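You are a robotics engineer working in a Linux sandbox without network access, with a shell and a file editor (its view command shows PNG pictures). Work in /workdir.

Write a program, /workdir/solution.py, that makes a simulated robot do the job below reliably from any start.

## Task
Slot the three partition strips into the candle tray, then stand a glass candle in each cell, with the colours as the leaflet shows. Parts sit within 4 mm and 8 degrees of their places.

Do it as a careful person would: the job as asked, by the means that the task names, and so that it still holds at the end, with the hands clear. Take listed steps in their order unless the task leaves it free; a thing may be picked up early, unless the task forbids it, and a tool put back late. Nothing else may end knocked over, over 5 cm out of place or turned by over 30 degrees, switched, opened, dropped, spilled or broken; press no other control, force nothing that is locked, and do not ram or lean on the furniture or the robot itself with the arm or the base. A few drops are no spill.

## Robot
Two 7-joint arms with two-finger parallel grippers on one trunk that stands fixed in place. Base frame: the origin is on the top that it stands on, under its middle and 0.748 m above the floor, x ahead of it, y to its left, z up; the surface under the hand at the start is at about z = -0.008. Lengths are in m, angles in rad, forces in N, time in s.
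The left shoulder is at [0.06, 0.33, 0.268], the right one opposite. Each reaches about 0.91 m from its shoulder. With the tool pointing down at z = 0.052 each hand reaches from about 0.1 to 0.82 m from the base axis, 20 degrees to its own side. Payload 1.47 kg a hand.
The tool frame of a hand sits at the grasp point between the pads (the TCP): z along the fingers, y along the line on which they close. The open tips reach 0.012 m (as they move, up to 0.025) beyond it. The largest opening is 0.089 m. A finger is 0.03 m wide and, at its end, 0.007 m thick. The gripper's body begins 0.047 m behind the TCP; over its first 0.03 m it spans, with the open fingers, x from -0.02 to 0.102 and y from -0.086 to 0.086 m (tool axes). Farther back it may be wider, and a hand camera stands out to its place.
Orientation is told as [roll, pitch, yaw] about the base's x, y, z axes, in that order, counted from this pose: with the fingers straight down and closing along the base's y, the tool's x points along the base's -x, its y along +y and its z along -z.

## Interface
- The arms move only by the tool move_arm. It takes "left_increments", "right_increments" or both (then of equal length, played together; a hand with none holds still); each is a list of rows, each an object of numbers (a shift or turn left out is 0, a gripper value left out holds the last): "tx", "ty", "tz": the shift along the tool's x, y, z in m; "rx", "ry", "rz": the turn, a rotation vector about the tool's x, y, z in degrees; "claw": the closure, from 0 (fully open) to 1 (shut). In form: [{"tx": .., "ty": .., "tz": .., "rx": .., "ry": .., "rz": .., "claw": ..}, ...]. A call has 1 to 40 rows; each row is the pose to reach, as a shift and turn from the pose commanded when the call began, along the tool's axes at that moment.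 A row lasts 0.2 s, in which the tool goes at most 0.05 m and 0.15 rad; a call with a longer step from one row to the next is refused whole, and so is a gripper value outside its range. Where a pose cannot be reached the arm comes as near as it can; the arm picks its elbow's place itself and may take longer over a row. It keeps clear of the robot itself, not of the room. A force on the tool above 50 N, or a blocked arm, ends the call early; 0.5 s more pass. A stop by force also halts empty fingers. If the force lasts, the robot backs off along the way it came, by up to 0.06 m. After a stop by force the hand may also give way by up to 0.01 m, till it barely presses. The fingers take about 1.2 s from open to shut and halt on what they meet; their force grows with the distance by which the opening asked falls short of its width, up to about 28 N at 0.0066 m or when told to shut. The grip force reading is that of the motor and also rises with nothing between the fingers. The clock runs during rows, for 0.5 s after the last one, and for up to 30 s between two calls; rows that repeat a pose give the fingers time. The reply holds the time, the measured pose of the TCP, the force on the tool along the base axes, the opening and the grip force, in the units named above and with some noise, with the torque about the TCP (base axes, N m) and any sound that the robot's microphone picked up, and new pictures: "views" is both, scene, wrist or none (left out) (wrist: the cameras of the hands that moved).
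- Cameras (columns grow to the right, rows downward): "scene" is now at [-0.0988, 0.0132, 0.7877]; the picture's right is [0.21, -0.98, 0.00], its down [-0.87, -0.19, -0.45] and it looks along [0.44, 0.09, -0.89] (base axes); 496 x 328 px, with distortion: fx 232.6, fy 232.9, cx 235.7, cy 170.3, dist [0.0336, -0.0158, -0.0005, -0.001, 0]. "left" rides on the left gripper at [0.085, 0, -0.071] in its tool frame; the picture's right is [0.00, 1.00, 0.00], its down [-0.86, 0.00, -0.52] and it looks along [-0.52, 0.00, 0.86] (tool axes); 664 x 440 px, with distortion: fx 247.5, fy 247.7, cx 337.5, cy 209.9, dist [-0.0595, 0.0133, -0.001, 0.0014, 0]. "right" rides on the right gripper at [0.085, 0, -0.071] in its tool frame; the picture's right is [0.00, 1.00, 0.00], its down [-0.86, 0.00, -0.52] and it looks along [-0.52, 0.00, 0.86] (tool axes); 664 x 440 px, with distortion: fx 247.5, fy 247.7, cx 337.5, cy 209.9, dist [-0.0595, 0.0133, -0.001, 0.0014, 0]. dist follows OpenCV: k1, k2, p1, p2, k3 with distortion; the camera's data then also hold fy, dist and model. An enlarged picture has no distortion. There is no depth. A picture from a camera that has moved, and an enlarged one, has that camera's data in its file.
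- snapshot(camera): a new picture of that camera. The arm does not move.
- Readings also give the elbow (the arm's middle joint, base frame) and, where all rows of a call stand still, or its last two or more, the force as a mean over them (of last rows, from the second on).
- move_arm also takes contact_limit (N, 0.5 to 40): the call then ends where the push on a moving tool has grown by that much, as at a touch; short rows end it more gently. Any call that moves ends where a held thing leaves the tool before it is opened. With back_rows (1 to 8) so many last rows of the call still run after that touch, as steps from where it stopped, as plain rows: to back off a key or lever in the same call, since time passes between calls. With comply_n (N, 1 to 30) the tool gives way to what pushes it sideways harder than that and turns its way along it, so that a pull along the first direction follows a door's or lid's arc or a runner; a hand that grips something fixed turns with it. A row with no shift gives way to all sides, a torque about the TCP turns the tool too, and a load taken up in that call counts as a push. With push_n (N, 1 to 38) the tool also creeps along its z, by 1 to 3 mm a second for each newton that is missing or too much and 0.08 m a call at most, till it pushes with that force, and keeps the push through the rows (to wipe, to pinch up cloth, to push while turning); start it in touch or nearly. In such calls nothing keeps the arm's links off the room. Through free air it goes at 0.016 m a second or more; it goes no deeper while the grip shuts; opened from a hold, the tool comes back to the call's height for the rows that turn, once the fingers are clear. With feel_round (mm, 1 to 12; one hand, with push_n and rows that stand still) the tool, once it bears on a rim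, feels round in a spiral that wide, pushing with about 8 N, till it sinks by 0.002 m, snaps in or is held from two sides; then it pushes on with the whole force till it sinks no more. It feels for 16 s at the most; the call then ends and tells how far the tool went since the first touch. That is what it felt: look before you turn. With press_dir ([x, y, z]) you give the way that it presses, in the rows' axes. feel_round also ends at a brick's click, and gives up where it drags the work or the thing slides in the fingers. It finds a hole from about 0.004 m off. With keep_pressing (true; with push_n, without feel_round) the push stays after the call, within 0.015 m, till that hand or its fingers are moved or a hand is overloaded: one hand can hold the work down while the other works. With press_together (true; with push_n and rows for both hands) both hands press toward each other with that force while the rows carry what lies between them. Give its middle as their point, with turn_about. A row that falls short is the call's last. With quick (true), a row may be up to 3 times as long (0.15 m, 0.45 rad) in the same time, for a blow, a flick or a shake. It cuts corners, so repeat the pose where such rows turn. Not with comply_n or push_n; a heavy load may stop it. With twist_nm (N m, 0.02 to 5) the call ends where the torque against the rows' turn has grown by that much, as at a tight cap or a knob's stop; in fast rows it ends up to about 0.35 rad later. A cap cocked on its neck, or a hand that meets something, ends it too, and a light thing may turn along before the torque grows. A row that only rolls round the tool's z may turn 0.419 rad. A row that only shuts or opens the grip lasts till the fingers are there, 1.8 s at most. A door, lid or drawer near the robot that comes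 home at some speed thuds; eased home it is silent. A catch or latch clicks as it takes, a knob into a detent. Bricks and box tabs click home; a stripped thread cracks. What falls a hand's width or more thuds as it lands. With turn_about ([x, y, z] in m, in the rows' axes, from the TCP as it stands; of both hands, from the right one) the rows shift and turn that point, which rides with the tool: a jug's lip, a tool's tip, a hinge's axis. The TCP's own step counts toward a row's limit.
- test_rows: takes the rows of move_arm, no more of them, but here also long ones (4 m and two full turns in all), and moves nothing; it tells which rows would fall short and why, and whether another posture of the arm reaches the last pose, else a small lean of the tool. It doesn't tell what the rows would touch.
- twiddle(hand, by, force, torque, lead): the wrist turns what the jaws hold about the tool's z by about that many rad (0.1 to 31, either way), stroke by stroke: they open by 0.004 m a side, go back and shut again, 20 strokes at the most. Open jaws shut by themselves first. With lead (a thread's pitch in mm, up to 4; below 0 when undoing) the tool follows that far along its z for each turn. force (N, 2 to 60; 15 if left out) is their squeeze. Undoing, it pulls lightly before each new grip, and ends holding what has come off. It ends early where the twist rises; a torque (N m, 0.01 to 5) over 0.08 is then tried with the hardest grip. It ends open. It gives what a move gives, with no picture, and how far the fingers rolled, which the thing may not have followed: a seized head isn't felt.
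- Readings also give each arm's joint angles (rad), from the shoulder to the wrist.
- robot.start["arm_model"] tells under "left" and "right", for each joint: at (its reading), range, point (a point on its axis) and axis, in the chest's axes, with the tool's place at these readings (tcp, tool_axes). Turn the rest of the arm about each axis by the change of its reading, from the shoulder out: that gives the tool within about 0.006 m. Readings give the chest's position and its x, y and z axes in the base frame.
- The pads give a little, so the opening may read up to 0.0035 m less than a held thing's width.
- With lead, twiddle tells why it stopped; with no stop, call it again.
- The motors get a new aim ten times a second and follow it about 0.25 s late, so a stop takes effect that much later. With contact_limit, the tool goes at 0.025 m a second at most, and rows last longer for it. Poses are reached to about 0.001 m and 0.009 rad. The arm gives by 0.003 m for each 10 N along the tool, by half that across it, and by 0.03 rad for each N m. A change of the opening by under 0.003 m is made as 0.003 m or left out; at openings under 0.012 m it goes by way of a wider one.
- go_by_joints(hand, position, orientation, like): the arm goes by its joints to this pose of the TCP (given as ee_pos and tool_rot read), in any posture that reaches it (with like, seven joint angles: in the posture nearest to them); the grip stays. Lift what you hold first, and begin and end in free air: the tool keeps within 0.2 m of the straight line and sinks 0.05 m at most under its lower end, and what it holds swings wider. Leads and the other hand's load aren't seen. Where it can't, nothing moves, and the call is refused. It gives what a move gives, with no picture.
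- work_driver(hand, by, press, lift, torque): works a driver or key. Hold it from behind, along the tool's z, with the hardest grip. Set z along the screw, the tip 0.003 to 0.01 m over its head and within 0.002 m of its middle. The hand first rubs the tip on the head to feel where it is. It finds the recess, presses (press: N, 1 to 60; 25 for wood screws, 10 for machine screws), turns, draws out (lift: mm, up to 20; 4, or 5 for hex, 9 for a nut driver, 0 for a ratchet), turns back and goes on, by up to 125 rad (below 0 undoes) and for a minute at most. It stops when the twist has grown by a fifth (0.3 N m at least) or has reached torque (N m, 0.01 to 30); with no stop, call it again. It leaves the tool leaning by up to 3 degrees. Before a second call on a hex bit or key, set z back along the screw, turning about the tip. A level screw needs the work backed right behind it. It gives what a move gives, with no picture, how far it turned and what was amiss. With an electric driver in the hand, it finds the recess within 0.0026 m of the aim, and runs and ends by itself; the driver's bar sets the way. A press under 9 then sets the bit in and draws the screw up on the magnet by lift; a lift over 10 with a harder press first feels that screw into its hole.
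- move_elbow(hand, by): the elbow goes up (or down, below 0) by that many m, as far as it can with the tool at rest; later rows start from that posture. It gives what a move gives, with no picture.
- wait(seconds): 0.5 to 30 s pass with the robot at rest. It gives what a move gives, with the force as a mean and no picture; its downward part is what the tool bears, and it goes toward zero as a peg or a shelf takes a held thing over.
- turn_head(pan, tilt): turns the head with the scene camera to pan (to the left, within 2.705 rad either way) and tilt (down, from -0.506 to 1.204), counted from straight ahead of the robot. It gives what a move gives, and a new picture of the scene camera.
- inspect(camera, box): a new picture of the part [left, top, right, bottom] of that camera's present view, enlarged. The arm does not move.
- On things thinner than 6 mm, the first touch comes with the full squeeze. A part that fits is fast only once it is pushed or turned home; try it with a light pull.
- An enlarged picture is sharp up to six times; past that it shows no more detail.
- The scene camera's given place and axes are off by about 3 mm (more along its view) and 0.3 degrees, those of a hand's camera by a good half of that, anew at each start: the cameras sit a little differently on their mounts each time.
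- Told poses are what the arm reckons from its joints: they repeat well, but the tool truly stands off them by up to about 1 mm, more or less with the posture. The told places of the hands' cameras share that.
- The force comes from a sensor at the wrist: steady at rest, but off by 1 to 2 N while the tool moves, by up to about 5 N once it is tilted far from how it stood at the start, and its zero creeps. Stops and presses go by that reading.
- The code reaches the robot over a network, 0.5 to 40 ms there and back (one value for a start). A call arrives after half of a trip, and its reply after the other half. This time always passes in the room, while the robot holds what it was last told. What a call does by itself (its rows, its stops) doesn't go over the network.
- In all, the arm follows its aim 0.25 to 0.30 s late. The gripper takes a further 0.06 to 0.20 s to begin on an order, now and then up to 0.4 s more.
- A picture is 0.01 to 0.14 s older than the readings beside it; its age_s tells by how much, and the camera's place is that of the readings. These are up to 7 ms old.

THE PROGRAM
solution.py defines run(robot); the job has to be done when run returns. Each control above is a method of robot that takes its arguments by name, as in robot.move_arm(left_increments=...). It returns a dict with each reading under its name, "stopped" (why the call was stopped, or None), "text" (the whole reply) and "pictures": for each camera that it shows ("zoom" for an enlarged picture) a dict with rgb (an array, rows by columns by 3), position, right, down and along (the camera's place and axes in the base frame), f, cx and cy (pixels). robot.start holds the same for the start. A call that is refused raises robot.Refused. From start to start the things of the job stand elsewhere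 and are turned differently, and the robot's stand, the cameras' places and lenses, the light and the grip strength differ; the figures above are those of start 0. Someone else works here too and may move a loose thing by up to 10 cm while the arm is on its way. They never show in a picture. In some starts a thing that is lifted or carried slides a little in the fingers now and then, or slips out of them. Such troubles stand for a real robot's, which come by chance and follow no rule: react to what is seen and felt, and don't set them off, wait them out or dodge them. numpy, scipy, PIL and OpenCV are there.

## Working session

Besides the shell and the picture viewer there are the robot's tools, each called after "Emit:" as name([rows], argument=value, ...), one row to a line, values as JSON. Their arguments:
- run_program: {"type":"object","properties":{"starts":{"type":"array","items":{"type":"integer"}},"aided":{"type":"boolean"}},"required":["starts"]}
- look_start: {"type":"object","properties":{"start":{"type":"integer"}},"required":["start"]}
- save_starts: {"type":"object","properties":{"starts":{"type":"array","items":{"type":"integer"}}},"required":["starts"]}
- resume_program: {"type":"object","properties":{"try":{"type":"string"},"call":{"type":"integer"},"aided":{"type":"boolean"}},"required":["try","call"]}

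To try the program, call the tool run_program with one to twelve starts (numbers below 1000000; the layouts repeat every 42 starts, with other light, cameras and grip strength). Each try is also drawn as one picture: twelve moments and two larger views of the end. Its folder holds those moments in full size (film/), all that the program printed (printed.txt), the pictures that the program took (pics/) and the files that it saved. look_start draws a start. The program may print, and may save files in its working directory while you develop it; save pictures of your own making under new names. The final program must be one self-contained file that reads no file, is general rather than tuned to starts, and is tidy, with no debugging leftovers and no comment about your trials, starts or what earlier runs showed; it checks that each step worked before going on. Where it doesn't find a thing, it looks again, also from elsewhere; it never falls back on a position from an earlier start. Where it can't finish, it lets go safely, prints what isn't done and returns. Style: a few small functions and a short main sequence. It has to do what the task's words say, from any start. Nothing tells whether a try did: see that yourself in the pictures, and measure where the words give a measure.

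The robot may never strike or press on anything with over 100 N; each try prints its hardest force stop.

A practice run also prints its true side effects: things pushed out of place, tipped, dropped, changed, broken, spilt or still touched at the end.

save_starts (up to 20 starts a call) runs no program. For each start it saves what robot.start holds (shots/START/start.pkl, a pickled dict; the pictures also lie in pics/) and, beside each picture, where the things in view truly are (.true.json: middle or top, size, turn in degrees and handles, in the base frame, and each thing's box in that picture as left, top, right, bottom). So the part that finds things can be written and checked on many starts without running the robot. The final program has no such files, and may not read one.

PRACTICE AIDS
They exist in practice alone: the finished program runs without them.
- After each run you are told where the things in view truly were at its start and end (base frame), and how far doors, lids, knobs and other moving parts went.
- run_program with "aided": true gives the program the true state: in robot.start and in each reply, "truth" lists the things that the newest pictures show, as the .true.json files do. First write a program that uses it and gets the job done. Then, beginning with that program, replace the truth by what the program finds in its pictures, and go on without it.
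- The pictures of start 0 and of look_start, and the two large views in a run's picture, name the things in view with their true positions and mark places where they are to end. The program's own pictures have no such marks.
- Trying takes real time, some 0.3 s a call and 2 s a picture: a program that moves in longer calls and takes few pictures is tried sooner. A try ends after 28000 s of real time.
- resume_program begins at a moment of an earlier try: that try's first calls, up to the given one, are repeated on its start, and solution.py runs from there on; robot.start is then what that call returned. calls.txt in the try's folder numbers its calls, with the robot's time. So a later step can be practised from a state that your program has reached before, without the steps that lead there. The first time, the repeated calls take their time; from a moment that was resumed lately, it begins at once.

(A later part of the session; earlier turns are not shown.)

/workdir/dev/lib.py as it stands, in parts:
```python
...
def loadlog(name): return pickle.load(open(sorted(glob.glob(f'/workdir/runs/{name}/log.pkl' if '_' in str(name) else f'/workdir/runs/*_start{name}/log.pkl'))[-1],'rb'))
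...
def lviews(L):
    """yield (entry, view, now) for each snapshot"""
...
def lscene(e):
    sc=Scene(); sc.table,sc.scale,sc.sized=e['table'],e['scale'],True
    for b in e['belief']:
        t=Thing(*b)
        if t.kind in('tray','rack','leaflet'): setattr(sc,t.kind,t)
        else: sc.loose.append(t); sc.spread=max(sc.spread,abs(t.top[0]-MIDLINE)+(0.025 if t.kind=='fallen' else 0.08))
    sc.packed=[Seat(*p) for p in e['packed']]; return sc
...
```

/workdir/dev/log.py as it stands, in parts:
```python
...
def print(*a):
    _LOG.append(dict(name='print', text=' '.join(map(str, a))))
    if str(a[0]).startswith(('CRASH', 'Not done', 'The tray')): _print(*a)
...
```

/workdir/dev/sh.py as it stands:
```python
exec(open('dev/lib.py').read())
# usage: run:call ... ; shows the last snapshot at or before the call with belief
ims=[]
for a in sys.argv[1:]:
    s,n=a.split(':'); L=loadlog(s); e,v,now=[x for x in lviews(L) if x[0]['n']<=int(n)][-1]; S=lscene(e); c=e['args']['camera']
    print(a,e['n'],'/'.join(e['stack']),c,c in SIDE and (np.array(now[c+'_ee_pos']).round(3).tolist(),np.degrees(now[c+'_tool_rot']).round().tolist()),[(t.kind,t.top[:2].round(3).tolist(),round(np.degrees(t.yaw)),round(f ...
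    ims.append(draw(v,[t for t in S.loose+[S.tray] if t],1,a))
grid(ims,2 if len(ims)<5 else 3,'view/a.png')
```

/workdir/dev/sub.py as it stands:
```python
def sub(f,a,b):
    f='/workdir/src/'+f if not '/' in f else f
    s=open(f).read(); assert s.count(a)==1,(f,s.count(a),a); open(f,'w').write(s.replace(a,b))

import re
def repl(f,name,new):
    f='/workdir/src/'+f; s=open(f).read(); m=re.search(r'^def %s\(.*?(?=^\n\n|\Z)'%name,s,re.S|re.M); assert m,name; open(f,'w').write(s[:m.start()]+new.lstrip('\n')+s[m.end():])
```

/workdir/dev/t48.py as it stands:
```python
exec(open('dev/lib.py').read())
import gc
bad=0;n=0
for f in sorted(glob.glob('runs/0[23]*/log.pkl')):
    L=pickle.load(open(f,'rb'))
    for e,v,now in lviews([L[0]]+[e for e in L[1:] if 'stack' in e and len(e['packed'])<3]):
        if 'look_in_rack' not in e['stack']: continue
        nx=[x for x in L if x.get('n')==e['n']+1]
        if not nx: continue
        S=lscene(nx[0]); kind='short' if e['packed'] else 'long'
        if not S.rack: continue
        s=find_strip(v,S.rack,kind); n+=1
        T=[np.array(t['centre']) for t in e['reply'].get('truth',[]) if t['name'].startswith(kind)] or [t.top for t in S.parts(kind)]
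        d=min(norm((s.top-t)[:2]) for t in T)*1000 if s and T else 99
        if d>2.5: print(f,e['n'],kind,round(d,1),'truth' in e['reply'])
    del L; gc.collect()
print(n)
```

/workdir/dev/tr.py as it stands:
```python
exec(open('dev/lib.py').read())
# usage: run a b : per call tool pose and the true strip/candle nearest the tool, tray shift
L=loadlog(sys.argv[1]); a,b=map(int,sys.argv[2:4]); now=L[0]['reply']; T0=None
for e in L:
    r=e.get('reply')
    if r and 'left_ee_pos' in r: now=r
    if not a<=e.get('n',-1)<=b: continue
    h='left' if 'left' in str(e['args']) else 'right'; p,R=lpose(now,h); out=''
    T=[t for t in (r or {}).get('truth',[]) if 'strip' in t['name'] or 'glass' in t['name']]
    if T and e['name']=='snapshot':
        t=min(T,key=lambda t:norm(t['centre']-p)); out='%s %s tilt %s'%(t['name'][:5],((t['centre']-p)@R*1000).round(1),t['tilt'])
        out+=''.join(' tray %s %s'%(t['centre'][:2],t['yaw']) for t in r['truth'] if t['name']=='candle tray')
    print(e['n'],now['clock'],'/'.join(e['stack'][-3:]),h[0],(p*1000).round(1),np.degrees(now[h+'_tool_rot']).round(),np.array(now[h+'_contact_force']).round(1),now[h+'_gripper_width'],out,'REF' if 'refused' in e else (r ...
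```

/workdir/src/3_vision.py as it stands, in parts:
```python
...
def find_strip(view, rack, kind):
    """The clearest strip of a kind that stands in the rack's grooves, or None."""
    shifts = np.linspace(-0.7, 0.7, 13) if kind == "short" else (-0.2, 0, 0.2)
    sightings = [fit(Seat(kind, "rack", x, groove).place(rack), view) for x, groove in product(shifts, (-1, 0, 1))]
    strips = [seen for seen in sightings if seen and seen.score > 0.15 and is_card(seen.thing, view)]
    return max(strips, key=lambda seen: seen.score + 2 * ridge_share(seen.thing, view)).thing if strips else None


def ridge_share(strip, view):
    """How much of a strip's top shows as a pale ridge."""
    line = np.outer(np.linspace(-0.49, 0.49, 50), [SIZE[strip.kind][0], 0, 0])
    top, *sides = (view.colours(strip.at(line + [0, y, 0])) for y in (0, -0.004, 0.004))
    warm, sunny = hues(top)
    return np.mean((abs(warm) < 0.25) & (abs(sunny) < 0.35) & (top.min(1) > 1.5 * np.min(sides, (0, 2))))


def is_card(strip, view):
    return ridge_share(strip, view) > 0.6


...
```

View /workdir/view/a.png

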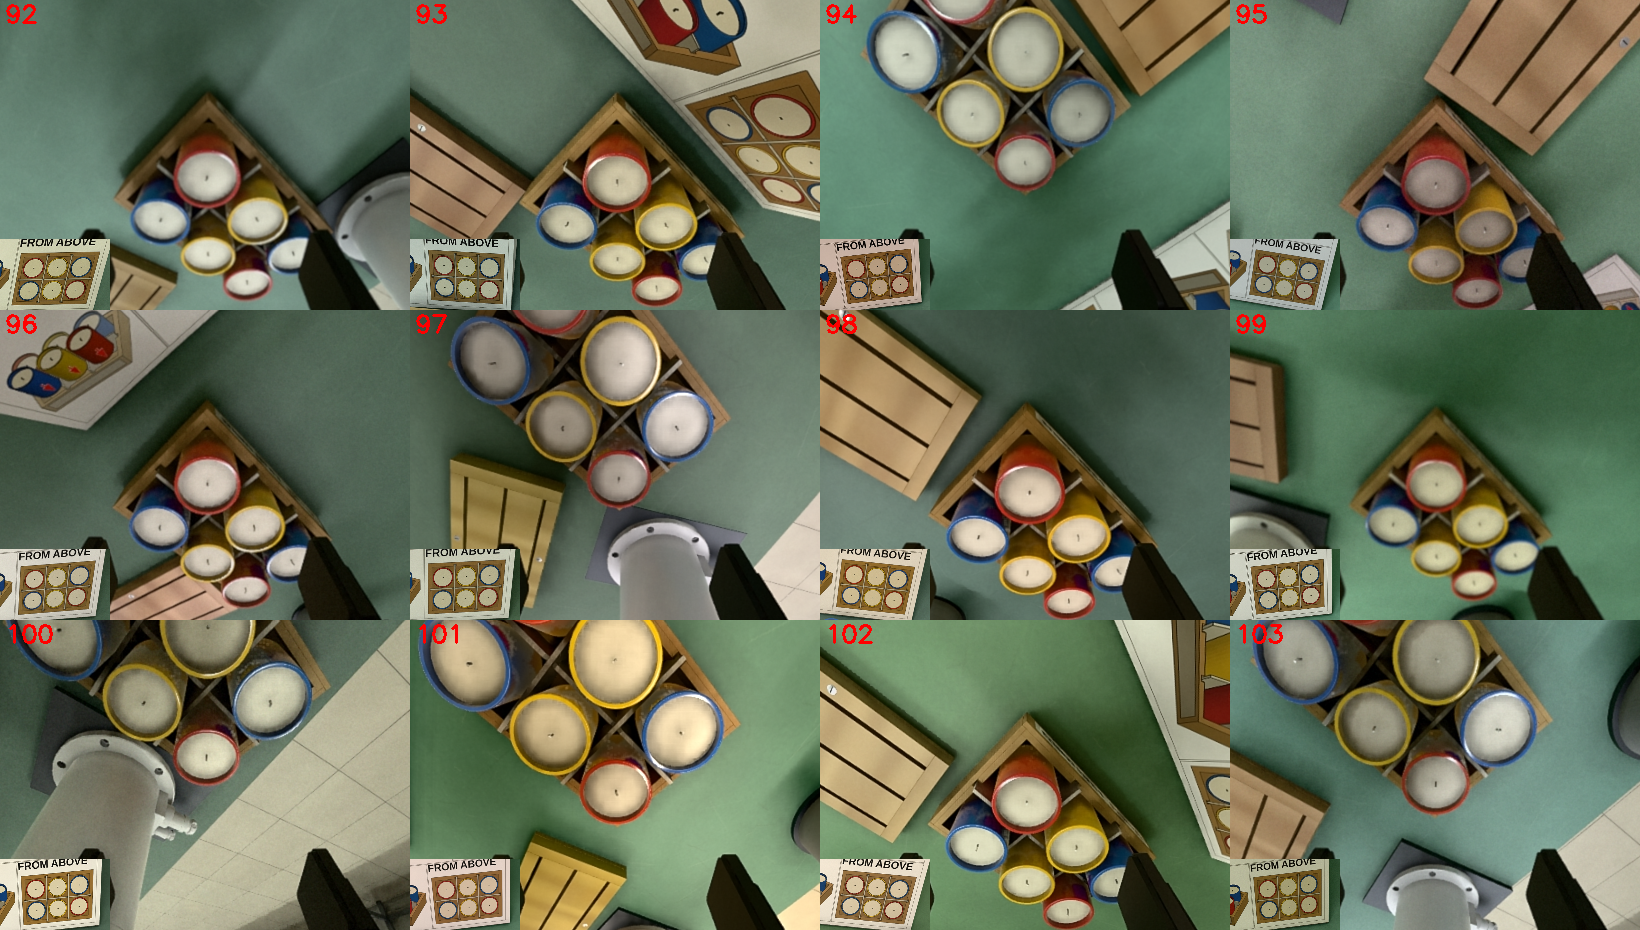

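Emit:
run_program(starts=[104,105,106,107,108,109,110,111,112,113,114,115])

```text
start 104: the program ran to its end; ended at 465 s after 305 calls; force stops 0; side effects: none; picture: runs/033_start104/film.png
truly, at the start (base frame, m): candle tray middle [0.263, -0.029, 0.013], turned -115.0 degrees; long partition strip middle [0.309, 0.232, 0.023], turned -89.0 degrees; short partition strip middle [0.229, 0.231, 0.023], turned -89.0 degrees; short partition strip middle [0.269, 0.232, 0.023], turned -89.0 degrees; glass candle middle [0.109, -0.189, 0.028], turned -134.0 degrees; glass candle middle [0.233, -0.199, 0.028], turned 150.0 degrees; glass candle middle [0.119, 0.016, 0.028], turned -83.0 degrees; glass candle middle [0.414, 0.094, 0.028], turned -79.0 degrees; glass candle middle [0.253, -0.362, 0.028], turned -5.0 degrees; glass candle middle [0.301, -0.278, 0.028], turned -99.0 degrees; partition strip carton middle [0.722, -0.496, 0.064], turned -85.0 degrees; leaflet middle [0.599, 0.05, 0.131], turned -86.0 degrees
truly, at the end (base frame, m): candle tray middle [0.266, -0.024, 0.013], turned -115.0 degrees; long partition strip middle [0.266, -0.023, 0.021], turned -115.0 degrees; short partition strip middle [0.254, -0.048, 0.021], turned 155.0 degrees; short partition strip middle [0.278, 0.001, 0.021], turned -25.0 degrees; glass candle middle [0.217, -0.063, 0.032], turned 110.0 degrees; glass candle middle [0.241, -0.012, 0.032], turned 125.0 degrees; glass candle middle [0.267, -0.086, 0.032], turned -142.0 degrees; glass candle middle [0.265, 0.038, 0.032], turned -134.0 degrees; glass candle middle [0.292, -0.036, 0.032], turned 150.0 degrees; glass candle middle [0.315, 0.014, 0.032], turned -36.0 degrees; partition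 strip carton middle [0.722, -0.496, 0.064], turned -85.0 degrees
The tray is packed.
colours yrbybr table -0.0057 scale 1.0045 real 503 cpu 25

start 105: the program ran to its end; ended at 414 s after 269 calls; force stops 0; side effects: none; picture: runs/033_start105/film.png
truly, at the start (base frame, m): candle tray middle [0.234, -0.03, 0.012], turned -12.0 degrees; long partition strip middle [0.294, 0.172, 0.022], turned -84.0 degrees; short partition strip middle [0.21, 0.162, 0.022], turned -84.0 degrees; short partition strip middle [0.252, 0.167, 0.022], turned -84.0 degrees; glass candle middle [0.45, -0.206, 0.028], turned -41.0 degrees; glass candle middle [0.541, -0.308, 0.028], turned -85.0 degrees; glass candle middle [0.21, -0.196, 0.028], turned -35.0 degrees; glass candle middle [0.313, -0.174, 0.028], turned -59.0 degrees; glass candle middle [0.413, -0.119, 0.028], turned -26.0 degrees; glass candle middle [0.431, 0.031, 0.028], turned -116.0 degrees; leaflet middle [0.611, 0.033, 0.13], turned -87.0 degrees; partition strip carton middle [0.772, -0.514, 0.06], turned -80.0 degrees
truly, at the end (base frame, m): candle tray middle [0.233, -0.03, 0.012], turned -12.0 degrees; long partition strip middle [0.232, -0.03, 0.02], turned -12.0 degrees; short partition strip middle [0.204, -0.024, 0.02], turned -102.0 degrees; short partition strip middle [0.261, -0.036, 0.02], turned -102.0 degrees; glass candle middle [0.182, 0.011, 0.032], turned 82.0 degrees; glass candle middle [0.239, -0.002, 0.032], turned -127.0 degrees; glass candle middle [0.17, -0.046, 0.032], turned 12.0 degrees; glass candle middle [0.296, -0.014, 0.032], turned -132.0 degrees; glass candle middle [0.227, -0.058, 0.032], turned -38.0 degrees; glass candle middle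 [0.285, -0.07, 0.032], turned -98.0 degrees; partition strip carton middle [0.772, -0.514, 0.06], turned -80.0 degrees
The tray is packed.
colours yrbybr table -0.0087 scale 1.0460 real 422 cpu 20

start 106: the program ran to its end; ended at 484 s after 321 calls; force stops 0; side effects: none; picture: runs/033_start106/film.png
truly, at the start (base frame, m): candle tray middle [0.234, 0.104, 0.011], turned -56.0 degrees; long partition strip middle [0.306, 0.343, 0.021], turned -90.0 degrees; short partition strip middle [0.221, 0.342, 0.021], turned -90.0 degrees; short partition strip middle [0.264, 0.342, 0.021], turned -90.0 degrees; glass candle middle [0.266, -0.28, 0.027], turned -149.0 degrees; glass candle middle [0.4, 0.037, 0.027], turned 77.0 degrees; glass candle middle [0.414, 0.152, 0.027], turned -157.0 degrees; glass candle middle [0.213, -0.182, 0.027], turned 88.0 degrees; glass candle middle [0.08, -0.208, 0.027], turned 30.0 degrees; glass candle middle [0.156, -0.07, 0.027], turned 116.0 degrees; leaflet middle [0.589, 0.059, 0.129], turned -93.0 degrees; partition strip carton middle [0.708, -0.39, 0.061], turned -86.0 degrees
truly, at the end (base frame, m): candle tray middle [0.235, 0.103, 0.011], turned -56.0 degrees; long partition strip middle [0.235, 0.103, 0.019], turned 124.0 degrees; short partition strip middle [0.251, 0.079, 0.019], turned -146.0 degrees; short partition strip middle [0.219, 0.127, 0.019], turned -146.0 degrees; glass candle middle [0.228, 0.167, 0.031], turned 169.0 degrees; glass candle middle [0.211, 0.086, 0.031], turned 110.0 degrees; glass candle middle [0.178, 0.135, 0.031], turned -108.0 degrees; glass candle middle [0.292, 0.07, 0.031], turned 153.0 degrees; glass candle middle [0.259, 0.119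, 0.031], turned -41.0 degrees; glass candle middle [0.243, 0.038, 0.031], turned 180.0 degrees; partition strip carton middle [0.708, -0.39, 0.061], turned -86.0 degrees
The tray is packed.
colours yrbybr table -0.0101 scale 1.0568 real 482 cpu 23

start 107: the program ran to its end; ended at 457 s after 307 calls; force stops 0; side effects: none; picture: runs/033_start107/film.png
truly, at the start (base frame, m): candle tray middle [0.224, -0.053, 0.017], turned 96.0 degrees; long partition strip middle [0.269, 0.231, 0.027], turned -83.0 degrees; short partition strip middle [0.194, 0.222, 0.027], turned -83.0 degrees; short partition strip middle [0.231, 0.226, 0.027], turned -83.0 degrees; glass candle middle [0.468, -0.265, 0.031], turned 137.0 degrees; glass candle middle [0.439, -0.028, 0.031], turned -153.0 degrees; glass candle middle [0.301, -0.243, 0.031], turned 163.0 degrees; glass candle middle [0.155, 0.082, 0.031], turned -99.0 degrees; glass candle middle [0.236, -0.296, 0.031], turned -74.0 degrees; glass candle middle [0.348, -0.354, 0.031], turned 29.0 degrees; leaflet middle [0.586, 0.073, 0.135], turned -82.0 degrees
truly, at the end (base frame, m): candle tray middle [0.225, -0.056, 0.017], turned 96.0 degrees; long partition strip middle [0.226, -0.056, 0.025], turned -84.0 degrees; short partition strip middle [0.223, -0.03, 0.025], turned -174.0 degrees; short partition strip middle [0.229, -0.082, 0.025], turned -174.0 degrees; glass candle middle [0.246, -0.002, 0.035], turned 54.0 degrees; glass candle middle [0.2, -0.059, 0.035], turned 168.0 degrees; glass candle middle [0.257, -0.105, 0.035], turned -146.0 degrees; glass candle middle [0.194, -0.007, 0.035], turned -107.0 degrees; glass candle middle [0.251, -0.054, 0.035], turned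 -53.0 degrees; glass candle middle [0.206, -0.109, 0.035], turned 140.0 degrees; partition strip carton middle [0.756, -0.451, 0.067], turned -79.0 degrees
The tray is packed.
colours yrbybr table -0.0003 scale 0.9281 real 469 cpu 24

start 108: the program ran to its end; ended at 450 s after 303 calls; force stops 0; side effects: none; picture: runs/033_start108/film.png
truly, at the start (base frame, m): candle tray middle [0.263, 0.046, 0.015], turned -81.0 degrees; long partition strip middle [0.272, 0.264, 0.025], turned -91.0 degrees; short partition strip middle [0.191, 0.266, 0.025], turned -91.0 degrees; short partition strip middle [0.231, 0.265, 0.025], turned -91.0 degrees; glass candle middle [0.195, -0.307, 0.031], turned 70.0 degrees; glass candle middle [0.349, -0.31, 0.031], turned 141.0 degrees; glass candle middle [0.284, -0.125, 0.031], turned -123.0 degrees; glass candle middle [0.252, -0.209, 0.031], turned 75.0 degrees; glass candle middle [0.081, -0.093, 0.031], turned -42.0 degrees; glass candle middle [0.404, -0.206, 0.031], turned 93.0 degrees; leaflet middle [0.546, 0.05, 0.123], turned -77.0 degrees; partition strip carton middle [0.657, -0.478, 0.062], turned -87.0 degrees
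truly, at the end (base frame, m): candle tray middle [0.264, 0.049, 0.015], turned -81.0 degrees; long partition strip middle [0.263, 0.049, 0.023], turned -81.0 degrees; short partition strip middle [0.268, 0.022, 0.023], turned 9.0 degrees; short partition strip middle [0.259, 0.076, 0.023], turned -171.0 degrees; glass candle middle [0.282, 0.108, 0.034], turned 138.0 degrees; glass candle middle [0.291, 0.054, 0.034], turned 149.0 degrees; glass candle middle [0.227, 0.1, 0.034], turned -85.0 degrees; glass candle middle [0.301, -0.002, 0.034], turned 114.0 degrees; glass candle middle [0.237, 0.044, 0.034], turned -48.0 degrees; glass candle middle [0.245, -0.01, 0.034], turned 177.0 degrees; partition strip carton middle [0.657, -0.478, 0.062], turned -87.0 degrees
The tray is packed.
colours yrbybr table -0.0034 scale 1.0046 real 461 cpu 23

start 109: the program ran to its end; ended at 513 s after 340 calls; force stops 0; side effects: none; picture: runs/033_start109/film.png
truly, at the start (base frame, m): candle tray middle [0.159, 0.083, 0.017], turned -72.0 degrees; long partition strip middle [0.279, 0.314, 0.027], turned -88.0 degrees; short partition strip middle [0.2, 0.312, 0.027], turned -88.0 degrees; short partition strip middle [0.24, 0.313, 0.027], turned -88.0 degrees; glass candle middle [0.312, -0.302, 0.032], turned 4.0 degrees; glass candle middle [0.031, -0.226, 0.032], turned 131.0 degrees; glass candle middle [0.338, 0.195, 0.032], turned 39.0 degrees; glass candle middle [0.373, 0.032, 0.032], turned -124.0 degrees; glass candle middle [0.264, -0.197, 0.032], turned -173.0 degrees; glass candle middle [0.189, -0.079, 0.032], turned 63.0 degrees; leaflet middle [0.544, -0.015, 0.125], turned -83.0 degrees
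truly, at the end (base frame, m): candle tray middle [0.159, 0.082, 0.017], turned -72.0 degrees; long partition strip middle [0.159, 0.082, 0.025], turned -72.0 degrees; short partition strip middle [0.168, 0.056, 0.025], turned 18.0 degrees; short partition strip middle [0.151, 0.108, 0.025], turned -162.0 degrees; glass candle middle [0.169, 0.143, 0.036], turned 74.0 degrees; glass candle middle [0.185, 0.09, 0.036], turned 19.0 degrees; glass candle middle [0.202, 0.038, 0.036], turned 27.0 degrees; glass candle middle [0.116, 0.126, 0.036], turned -106.0 degrees; glass candle middle [0.134, 0.073, 0.036], turned -155.0 degrees; glass candle middle [0.151, 0.021, 0.036], turned 91.0 degrees; partition strip carton middle [0.699, -0.41, 0.063], turned -84.0 degrees
The tray is packed.
colours yrbybr table -0.0016 scale 0.9854 real 522 cpu 24

start 110: the program ran to its end; ended at 470 s after 308 calls; force stops 0; side effects: none; picture: runs/033_start110/film.png
truly, at the start (base frame, m): candle tray middle [0.331, -0.149, 0.018], turned -77.0 degrees; long partition strip middle [0.276, 0.078, 0.028], turned -88.0 degrees; short partition strip middle [0.194, 0.076, 0.028], turned -88.0 degrees; short partition strip middle [0.235, 0.077, 0.028], turned -88.0 degrees; glass candle middle [0.206, -0.552, 0.033], turned -126.0 degrees; glass candle middle [0.102, -0.044, 0.033], turned 14.0 degrees; glass candle middle [0.277, -0.427, 0.033], turned 140.0 degrees; glass candle middle [0.158, -0.232, 0.033], turned 145.0 degrees; glass candle middle [0.057, -0.497, 0.033], turned 54.0 degrees; glass candle middle [0.361, 0.004, 0.033], turned -68.0 degrees; leaflet middle [0.565, -0.081, 0.126], turned -84.0 degrees
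truly, at the end (base frame, m): candle tray middle [0.331, -0.148, 0.018], turned -77.0 degrees; long partition strip middle [0.331, -0.148, 0.026], turned -77.0 degrees; short partition strip middle [0.337, -0.175, 0.026], turned -167.0 degrees; short partition strip middle [0.324, -0.121, 0.026], turned 13.0 degrees; glass candle middle [0.345, -0.087, 0.037], turned -23.0 degrees; glass candle middle [0.303, -0.155, 0.037], turned -33.0 degrees; glass candle middle [0.371, -0.197, 0.037], turned 138.0 degrees; glass candle middle [0.292, -0.099, 0.037], turned 53.0 degrees; glass candle middle [0.358, -0.142, 0.037], turned 142.0 degrees; glass candle middle [0.316, -0.209, 0.037], turned -130.0 degrees; partition strip carton middle [0.701, -0.642, 0.072], turned -84.0 degrees
The tray is packed.
colours yrbybr table -0.0022 scale 1.0121 real 485 cpu 23

start 111: the program ran to its end; ended at 477 s after 308 calls; force stops 0; side effects: none; picture: runs/033_start111/film.png
truly, at the start (base frame, m): candle tray middle [0.323, 0.065, 0.015], turned -127.0 degrees; long partition strip middle [0.328, 0.296, 0.024], turned -94.0 degrees; short partition strip middle [0.253, 0.301, 0.024], turned -94.0 degrees; short partition strip middle [0.291, 0.299, 0.024], turned -94.0 degrees; glass candle middle [0.05, -0.093, 0.029], turned -16.0 degrees; glass candle middle [0.162, 0.216, 0.029], turned 125.0 degrees; glass candle middle [0.284, -0.098, 0.029], turned -156.0 degrees; glass candle middle [0.319, -0.316, 0.029], turned -32.0 degrees; glass candle middle [0.147, 0.049, 0.029], turned 142.0 degrees; glass candle middle [0.222, -0.294, 0.029], turned 172.0 degrees; leaflet middle [0.598, 0.063, 0.137], turned -89.0 degrees
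truly, at the end (base frame, m): candle tray middle [0.321, 0.063, 0.015], turned -127.0 degrees; long partition strip middle [0.321, 0.063, 0.022], turned 53.0 degrees; short partition strip middle [0.336, 0.083, 0.022], turned -37.0 degrees; short partition strip middle [0.306, 0.042, 0.022], turned -37.0 degrees; glass candle middle [0.27, 0.037, 0.033], turned -38.0 degrees; glass candle middle [0.341, 0.048, 0.033], turned 103.0 degrees; glass candle middle [0.332, 0.119, 0.033], turned -148.0 degrees; glass candle middle [0.311, 0.006, 0.033], turned 92.0 degrees; glass candle middle [0.301, 0.079, 0.033], turned 134.0 degrees; glass candle middle [0.373, 0.088, 0.033], turned -149.0 degrees; partition strip carton middle [0.678, -0.465, 0.064], turned -90.0 degrees
The tray is packed.
colours yrbybr table -0.0023 scale 0.9224 real 484 cpu 22

start 112: the program ran to its end; ended at 501 s after 328 calls; force stops 0; side effects: none; picture: runs/033_start112/film.png
truly, at the start (base frame, m): candle tray middle [0.201, -0.01, 0.01], turned -125.0 degrees; long partition strip middle [0.317, 0.22, 0.02], turned -96.0 degrees; short partition strip middle [0.238, 0.228, 0.02], turned -96.0 degrees; short partition strip middle [0.277, 0.224, 0.02], turned -96.0 degrees; glass candle middle [0.034, -0.135, 0.025], turned 90.0 degrees; glass candle middle [0.227, -0.214, 0.025], turned 63.0 degrees; glass candle middle [0.313, -0.193, 0.025], turned 130.0 degrees; glass candle middle [0.104, -0.173, 0.025], turned 15.0 degrees; glass candle middle [0.361, 0.018, 0.025], turned -167.0 degrees; leaflet middle [0.557, -0.05, 0.123], turned -83.0 degrees; partition strip carton middle [0.632, -0.555, 0.061], turned -92.0 degrees
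truly, at the end (base frame, m): candle tray middle [0.2, -0.011, 0.01], turned -125.0 degrees; long partition strip middle [0.201, -0.011, 0.018], turned -125.0 degrees; short partition strip middle [0.185, -0.034, 0.018], turned -35.0 degrees; short partition strip middle [0.216, 0.011, 0.018], turned -35.0 degrees; glass candle middle [0.254, 0.019, 0.029], turned -140.0 degrees; glass candle middle [0.178, 0.004, 0.029], turned 88.0 degrees; glass candle middle [0.192, -0.072, 0.029], turned -84.0 degrees; glass candle middle [0.209, 0.05, 0.029], turned 114.0 degrees; glass candle middle [0.223, -0.027, 0.029], turned -19.0 degrees; glass candle middle [0.146, -0.041, 0.029], turned -177.0 degrees; partition strip carton middle [0.632, -0.555, 0.061], turned -92.0 degrees
The tray is packed.
colours yrbybr table -0.0094 scale 0.9905 real 505 cpu 23

start 113: the program ran to its end; ended at 452 s after 293 calls; force stops 0; side effects: none; picture: runs/033_start113/film.png
truly, at the start (base frame, m): candle tray middle [0.263, -0.057, 0.019], turned -92.0 degrees; long partition strip middle [0.293, 0.216, 0.029], turned -86.0 degrees; short partition strip middle [0.213, 0.21, 0.029], turned -86.0 degrees; short partition strip middle [0.253, 0.213, 0.029], turned -86.0 degrees; glass candle middle [0.258, -0.271, 0.034], turned 123.0 degrees; glass candle middle [0.116, -0.133, 0.034], turned -41.0 degrees; glass candle middle [0.438, -0.211, 0.034], turned -94.0 degrees; glass candle middle [0.43, -0.089, 0.034], turned 151.0 degrees; glass candle middle [0.106, -0.048, 0.034], turned 34.0 degrees; glass candle middle [0.389, 0.005, 0.034], turned -27.0 degrees; leaflet middle [0.605, -0.041, 0.13], turned -91.0 degrees
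truly, at the end (base frame, m): candle tray middle [0.263, -0.055, 0.019], turned -92.0 degrees; long partition strip middle [0.263, -0.055, 0.027], turned -92.0 degrees; short partition strip middle [0.265, -0.027, 0.027], turned 178.0 degrees; short partition strip middle [0.262, -0.082, 0.027], turned 178.0 degrees; glass candle middle [0.294, 0.0, 0.038], turned -134.0 degrees; glass candle middle [0.236, -0.054, 0.038], turned -58.0 degrees; glass candle middle [0.289, -0.112, 0.038], turned 84.0 degrees; glass candle middle [0.238, 0.003, 0.038], turned 178.0 degrees; glass candle middle [0.292, -0.056, 0.038], turned 47.0 degrees; glass candle middle [0.234, -0.109, 0.038], turned -44.0 degrees; partition strip carton middle [0.743, -0.49, 0.072], turned -82.0 degrees
The tray is packed.
colours yrbybr table -0.0002 scale 1.0050 real 469 cpu 22

start 114: the program ran to its end; ended at 477 s after 314 calls; force stops 0; side effects: none; picture: runs/033_start114/film.png
truly, at the start (base frame, m): candle tray middle [0.261, 0.089, 0.016], turned -87.0 degrees; long partition strip middle [0.083, 0.033, 0.025], turned 84.0 degrees; short partition strip middle [0.159, 0.025, 0.025], turned 84.0 degrees; short partition strip middle [0.121, 0.029, 0.025], turned 84.0 degrees; glass candle middle [0.365, 0.467, 0.03], turned 140.0 degrees; glass candle middle [0.278, 0.285, 0.03], turned -36.0 degrees; glass candle middle [0.171, 0.602, 0.03], turned -133.0 degrees; glass candle middle [0.147, 0.445, 0.03], turned -98.0 degrees; glass candle middle [0.308, 0.38, 0.03], turned -156.0 degrees; glass candle middle [0.102, 0.208, 0.03], turned -77.0 degrees
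truly, at the end (base frame, m): candle tray middle [0.261, 0.087, 0.016], turned -87.0 degrees; long partition strip middle [0.261, 0.088, 0.023], turned 93.0 degrees; short partition strip middle [0.262, 0.061, 0.023], turned -177.0 degrees; short partition strip middle [0.26, 0.114, 0.023], turned 3.0 degrees; glass candle middle [0.237, 0.033, 0.034], turned 23.0 degrees; glass candle middle [0.235, 0.086, 0.034], turned -18.0 degrees; glass candle middle [0.232, 0.138, 0.034], turned 95.0 degrees; glass candle middle [0.291, 0.035, 0.034], turned 40.0 degrees; glass candle middle [0.289, 0.089, 0.034], turned -167.0 degrees; glass candle middle [0.285, 0.142, 0.034], turned 90.0 degrees
The tray is packed.
colours yrbybr table -0.0023 scale 0.9591 real 495 cpu 23

start 115: the program ran to its end; ended at 795 s after 582 calls; force stops 0; side effects: none; picture: runs/033_start115/film.png
truly, at the start (base frame, m): candle tray middle [0.257, -0.018, 0.012], turned -81.0 degrees; long partition strip middle [0.285, 0.261, 0.023], turned -83.0 degrees; short partition strip middle [0.202, 0.251, 0.023], turned -83.0 degrees; short partition strip middle [0.244, 0.256, 0.023], turned -83.0 degrees; glass candle middle [0.194, -0.289, 0.028], turned -49.0 degrees; glass candle middle [0.132, -0.047, 0.028], turned 22.0 degrees; glass candle middle [0.394, 0.007, 0.028], turned -93.0 degrees; glass candle middle [0.364, -0.245, 0.028], turned -150.0 degrees; glass candle middle [0.238, -0.174, 0.028], turned -118.0 degrees; glass candle middle [0.391, -0.12, 0.028], turned -155.0 degrees; leaflet middle [0.583, 0.046, 0.136], turned -74.0 degrees; partition strip carton middle [0.767, -0.422, 0.064], turned -79.0 degrees
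truly, at the end (base frame, m): candle tray middle [0.258, -0.018, 0.012], turned -81.0 degrees; long partition strip middle [0.324, 0.24, 0.005], turned -83.0 degrees; short partition strip middle [0.255, -0.001, 0.021], turned 99.0 degrees; short partition strip middle [0.263, -0.045, 0.044], turned -171.0 degrees; glass candle middle [0.194, -0.289, 0.028], turned -49.0 degrees; glass candle middle [0.132, -0.047, 0.028], turned 22.0 degrees; glass candle middle [0.394, 0.007, 0.028], turned -93.0 degrees; glass candle middle [0.364, -0.245, 0.028], turned -150.0 degrees; glass candle middle [0.238, -0.174, 0.028], turned -118.0 degrees; glass candle middle [0.391, -0.12, 0.028], turned -155.0 degrees; partition strip carton middle [0.767, -0.422, 0.064], turned -79.0 degrees
Not done: short strip at (-0.5, 0), short strip at (0.5, 0), yellow candle at (0, 0.5), red candle at (-1, 0.5), blue candle at (1, 0.5), yellow candle at (0, -0.5), blue candle at (-1, -0.5), red candle at (1, -0.5)
colours yrbybr table -0.0068 scale 1.0312 real 693 cpu 48
```

```bash
cd /workdir && python dev/rep.py $(ls runs | grep ^033) | grep -v REFUSED | cut -c1-150; python dev/tr.py 033_start115 40 130 | grep -v "travel/hop\|can_reach" | cut -c1-140
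```

```text
== 033_start104 calls 305 dscale 0.00% dtable 0.0
   caught c102 c106 c110
== 033_start105 calls 269 dscale 0.00% dtable 0.0
== 033_start106 calls 321 dscale 0.00% dtable 0.0
   273 >> blue candle at (-1, -0.5) the blue candle isn't seen where it was
== 033_start107 calls 307 dscale 0.00% dtable 0.0
== 033_start108 calls 303 dscale 0.00% dtable 0.0
   caught c138
== 033_start109 calls 340 dscale 0.00% dtable 0.0
== 033_start110 calls 308 dscale 0.00% dtable 0.0
== 033_start111 calls 308 dscale 0.00% dtable 0.0
   caught c62
== 033_start112 calls 328 dscale 0.00% dtable 0.0
== 033_start113 calls 293 dscale 0.00% dtable 0.0
   caught c81 c85 c87 c121
== 033_start114 calls 314 dscale 0.00% dtable 0.0
   caught c94
== 033_start115 calls 582 dscale 0.00% dtable 0.0
   73 0 place/approach/visit STOP SLIP [0.2957, 0.1972, 0.182]
   90 >> long strip at (0, 0) no such part stands ready
   125 >> long strip at (0, 0) the long strip isn't seen where it was
   206 >> short strip at (-0.5, 0) it isn't seen in its seat
   224 >> short strip at (-0.5, 0) no such part stands ready
   249 >> short strip at (-0.5, 0) no such part stands ready
   272 >> short strip at (-0.5, 0) no such part stands ready
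   315 >> short strip at (-0.5, 0) no such part stands ready
   359 >> short strip at (-0.5, 0) no such part stands ready
   383 >> short strip at (-0.5, 0) no such part stands ready
   406 >> short strip at (-0.5, 0) no such part stands ready
   454 >> short strip at (-0.5, 0) no such part stands ready
   513 >> short strip at (-0.5, 0) no such part stands ready
   545 >> short strip at (-0.5, 0) no such part stands ready
   578 >> short strip at (-0.5, 0) no such part stands ready
   582 >> Not done: short strip at (-0.5, 0), short strip at (0.5, 0), yellow candle at (0, 0.5), red candle at (-1, 0.5), blue candle at (1, 0.5), ye
48 60.0 survey/glance/look l [269.4  19.9 300. ] [ -0.   0. -90.] [-0.1 -0.1  0. ] 0.0888  
62 80.1 find_parts/look_in_rack/look r [244.6 255.1 163.8] [   0.   -0. -113.] [0.2 0.  0.2] 0.0888  
65 81.9 pick/approach/look r [284.3 261.2 161.3] [  0.  -0. -83.] [0.1 0.2 0. ] 0.0888  
66 83.4 pick/approach/line r [284.2 260.7  91.4] [  0.  -0. -83.] [0.1 0.  0. ] 0.0888  
67 83.4 pick/approach/look r [284.2 260.7  91.4] [  0.  -0. -83.] [0.1 0.  0. ] 0.0888  
68 85.5 pick/jaws r [284.2 260.7  91.2] [  0.  -0. -83.] [ 0.2 -0.1  0. ] 0.0132  
70 87.9 pick/line r [284.5 260.9  51. ] [  0.  -0. -83.] [-0.1  0.   0.2] 0.0132  
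71 89.3 pick/jaws r [284.5 260.9  51.1] [  0.  -0. -83.] [-0.1  0.2  0.5] 0.0031  
72 91.7 pick/shift/line r [284.6 260.9 161.3] [  0.  -0. -83.] [ 0.2 -0.1  0.1] 0.0031  
74 94.0 put_down/let_go/jaws r [292.5 198.5 179.1] [  0.  -0. -83.] [ 0.  -0.2  0.1] 0.0129  
75 96.0 glance/look/jaws r [292.6 198.5 179. ] [  0.  -0. -83.] [ 0.  -0.2  0.1] 0.0888  
76 96.0 put_down/glance/look r [292.6 198.5 179. ] [  0.  -0. -83.] [ 0.  -0.2  0.1] 0.0888  
80 99.7 is_seated/look r [232.6  10.1 184.9] [  0.   0. -81.] [-0.2  0.  -0.3] 0.0888  
90 111.5 find_parts/look_in_rack/look l [278.4 263.9 193.7] [ -0.   0. 157.] [-0.1  0.  -0.4] 0.0888  
100 124.7 is_seated/look r [279.4 -35.2 205.1] [  0.   0. -81.] [0.  0.1 0.2] 0.0888  
105 131.0 survey/glance/look r [270.  -20.9 300.4] [-0.  0. 90.] [-0.1 -0.1 -0.3] 0.0888  
115 144.8 find_parts/look_in_rack/look l [230.5 229.  213.5] [  -0.    0. -158.] [ 0.   0.  -0.5] 0.0888  
125 158.6 pick/approach/look r [202.3 246.2 161.5] [ -0.  -0. -83.] [-0.2 -0.3 -0.2] 0.0888  
```

```bash
cd /workdir && python dev/tr.py 033_start115 130 210 | grep -v "travel/hop\|can_reach" | grep look | cut -c1-140; python dev/sh.py 033_start115:76 033_start115:90 033_start115:115 033_start115:125 033_start115:152 033_start115:170
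```

```text
137 174.5 is_seated/look l [256.7 -18.8 154.6] [-0. -0. 99.] [-0.3 -0.1  0. ] 0.0888  
149 191.3 find_parts/look_in_rack/look r [241.7 254.2 162.8] [   0.   -0. -113.] [0.2 0.1 0.2] 0.0888  
152 193.0 pick/approach/look r [201.7 261.9 161.7] [  0.   0. -83.] [0.3 0.1 0.2] 0.0888  
154 195.3 pick/approach/look r [200.2 266.2  90.9] [  0.   0. -83.] [0.  0.1 0.3] 0.0888  
163 208.0 place/approach/look r [257.4 -18.1 159.5] [ 0.  0. 98.] [ 0.2 -0.1  0.1] 0.0031  
165 209.8 place/approach/look r [256.9 -18.5  99.9] [ 0.  0. 98.] [ 0.  -0.3  0. ] 0.0031  
170 229.3 is_seated/look/jaws r [256.9 -18.2 160.4] [ 0.  0. 99.] [-0.1 -0.1  0.2] 0.0888  
171 229.3 is_seated/look r [256.9 -18.2 160.4] [ 0.  0. 99.] [-0.1 -0.1  0.2] 0.0888  
179 245.6 look_in_rack/look/jaws r [242.2 254.6 163.9] [   0.    0. -113.] [-0.2  0.1  0.1] 0.0888  
180 245.6 find_parts/look_in_rack/look r [242.2 254.6 163.9] [   0.    0. -113.] [-0.2  0.1  0.1] 0.0888  
183 247.5 pick/approach/look r [243.9 256.1 166.1] [  0.   0. -83.] [ 0.1 -0.2  0. ] 0.0888  
185 249.0 pick/approach/look r [243.3 256.3  96.3] [  0.   0. -83.] [0.  0.1 0.3] 0.0888  
194 259.9 place/approach/look r [261.4 -47.1 179.6] [  -0.    0. -171.] [0.  0.3 0.2] 0.0031  
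196 261.6 place/approach/look r [262.2 -46.2 111.3] [  -0.    0. -171.] [0.  0.3 0.3] 0.0031  
201 277.2 is_seated/look/jaws r [262.  -46.1 159.8] [  -0.    0. -171.] [0.1 0.  0.3] 0.0888  
202 277.2 is_seated/look r [262.  -46.1 159.8] [  -0.    0. -171.] [0.1 0.  0.3] 0.0888  
209 287.3 is_seated/look/jaws r [288.  -21.9 185.6] [  -0.    0. -171.] [-0.2  0.3  0.1] 0.0888  
210 287.3 is_seated/look r [288.  -21.9 185.6] [  -0.    0. -171.] [-0.2  0.3  0.1] 0.0888  
033_start115:76 76 put_down/glance/look right ([0.293, 0.198, 0.179], [0.0, -0.0, -83.0]) []
033_start115:90 90 find_parts/look_in_rack/look left ([0.278, 0.264, 0.194], [-0.0, 0.0, 157.0]) []
033_start115:115 115 find_parts/look_in_rack/look left ([0.23, 0.229, 0.214], [-0.0, 0.0, -158.0]) []
033_start115:125 125 pick/approach/look right ([0.202, 0.246, 0.162], [-0.0, -0.0, -83.0]) [('long', [0.202, 0.247], 97, -0.11)]
033_start115:152 152 pick/approach/look right ([0.202, 0.262, 0.162], [0.0, 0.0, -83.0]) [('long', [0.201, 0.263], 97, 0.25)]
033_start115:170 165 place/approach/look right ([0.257, -0.018, 0.1], [0.0, 0.0, 98.0]) []
```

View /workdir/view/a.png

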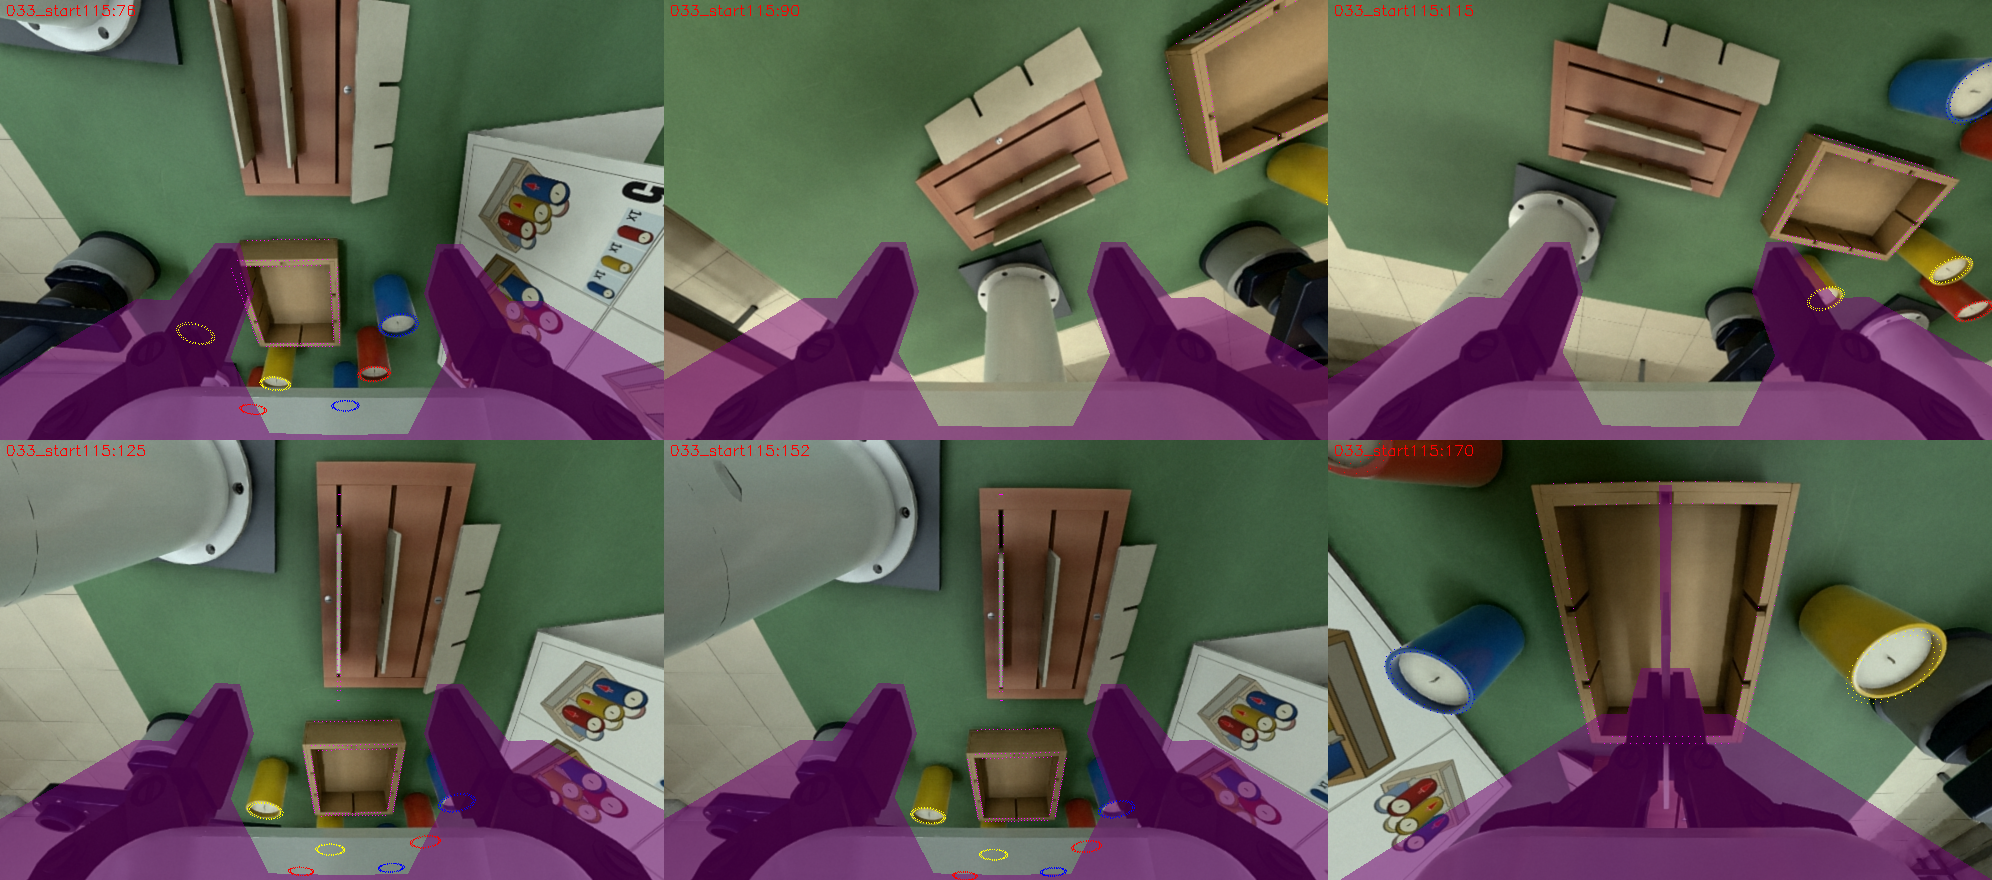

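```bash
cd /workdir && python - <<'E'
exec(open('dev/sub.py').read())
sub('3_vision.py','''seen.score > 0.15 and is_card(seen.thing, view)]''','''seen.score > 0.15 and ridge_share(seen.thing, view) > 0.86]''')
E
python dev/t48.py; cp -r src bak/src033; cat dev/x4.py; python - <<'E'
exec(open('dev/lib.py').read())
L=loadlog('029_start6'); print([t for t in L[0]['reply']['truth'] if 'strip' in t['name']][0])
L=loadlog('033_start115')
for e,v,now in lviews(L):
    if 'look_in_rack' in e['stack'] and e['n']<160:
        S=lscene([x for x in L if x.get('n')==63][0]); print(e['n'],find_strip(v,S.rack,'long'))
E
```

```text
runs/033_start115/log.pkl 115 long 99 False
runs/033_start115/log.pkl 149 long 99 False
204

# ---- dev: let candles fall on and beside the tray, and record views of them
_pack = pack
def pack(worker, seat):
    scene = worker.scene; rng = np.random.default_rng(int(abs(scene.table) * 1e8)); k = 3 + rng.integers(0, 4)
    if len(scene.packed) < k:
        return _pack(worker, seat)
    if worker.attempt > 2: raise RuntimeError('done')
    for colour in COLOURS:
        if colour in worker.__dict__.setdefault('done', []) or not scene.parts(colour): continue
        _, grip, part = cheapest((*plan_transfer(scene, part, seat.place(scene.tray)), part) for part in scene.parts(colour))
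        if not grip: continue
        pick(worker, grip, part); n = len(worker.done); worker.done.append(colour)
        spot = Seat(colour, 'tray', rng.uniform(-1.6, 1.6), rng.uniform(-1.0, 0.2 if k > 3 else 1.0)).place(scene.tray) if n < 2 else Seat(colour, 'rack', rng.uniform(-2.5, 2.5), rng.uniform(-1.7, 1.7)).place(scene.rack)
        tcp, axes = grip.pose(spot.top + HOVER * UP, best_heading(scene, grip, replace(spot, top=spot.top + HOVER * UP), spot.width)[1])
        worker.visit(grip.hand, tcp, axes); worker.grip = None
        worker.jaws(grip.hand, OPEN); worker.robot.wait(seconds=2); print('DEV dropped', colour, spot.top.round(3))
        T = worker.robot.snapshot(camera=grip.hand)['truth']
        known = [t.top for t in scene.things() if t.kind in COLOURS] + worker.__dict__.setdefault('at', [])
        c = np.array(max((t['centre'] for t in T if 'glass' in t['name']), key=lambda c: min([norm((p - c)[:2]) for p in known] + [0.04]) - 0.05 * norm((spot.top - c)[:2])))
        worker.at.append(c); print('DEV at', colour, c.tolist())
        rough = Thing('fallen', np.r_[c[:2] + rng.normal(0, .008, 2), scene.table + 0.085], 0.0, scene.scale)
        for aside in (0.04, 0.13):
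            h = hover_over(worker, replace(rough, kind='red'), aside=aside); scene.locate('tray', worker.look(h))
    for hand in SIDE: worker.park(hand)
    worker.look('scene')
    raise RuntimeError('done')
{'name': 'long partition strip', 'centre': [0.294, 0.237, 0.023], 'size': [0.171, 0.003, 0.046], 'yaw': -93.0, 'tilt': 0, 'foot_top_z': [0.0, 0.047]}
62 Thing(kind='long', top=array([0.28, 0.26, 0.05]), yaw=np.float64(1.69102114748863), scale=np.float64(1.031224102691093), colour='', perch=0.0, pitch=0.0, taken_by_ends=False)
90 None
115 None
149 None
```

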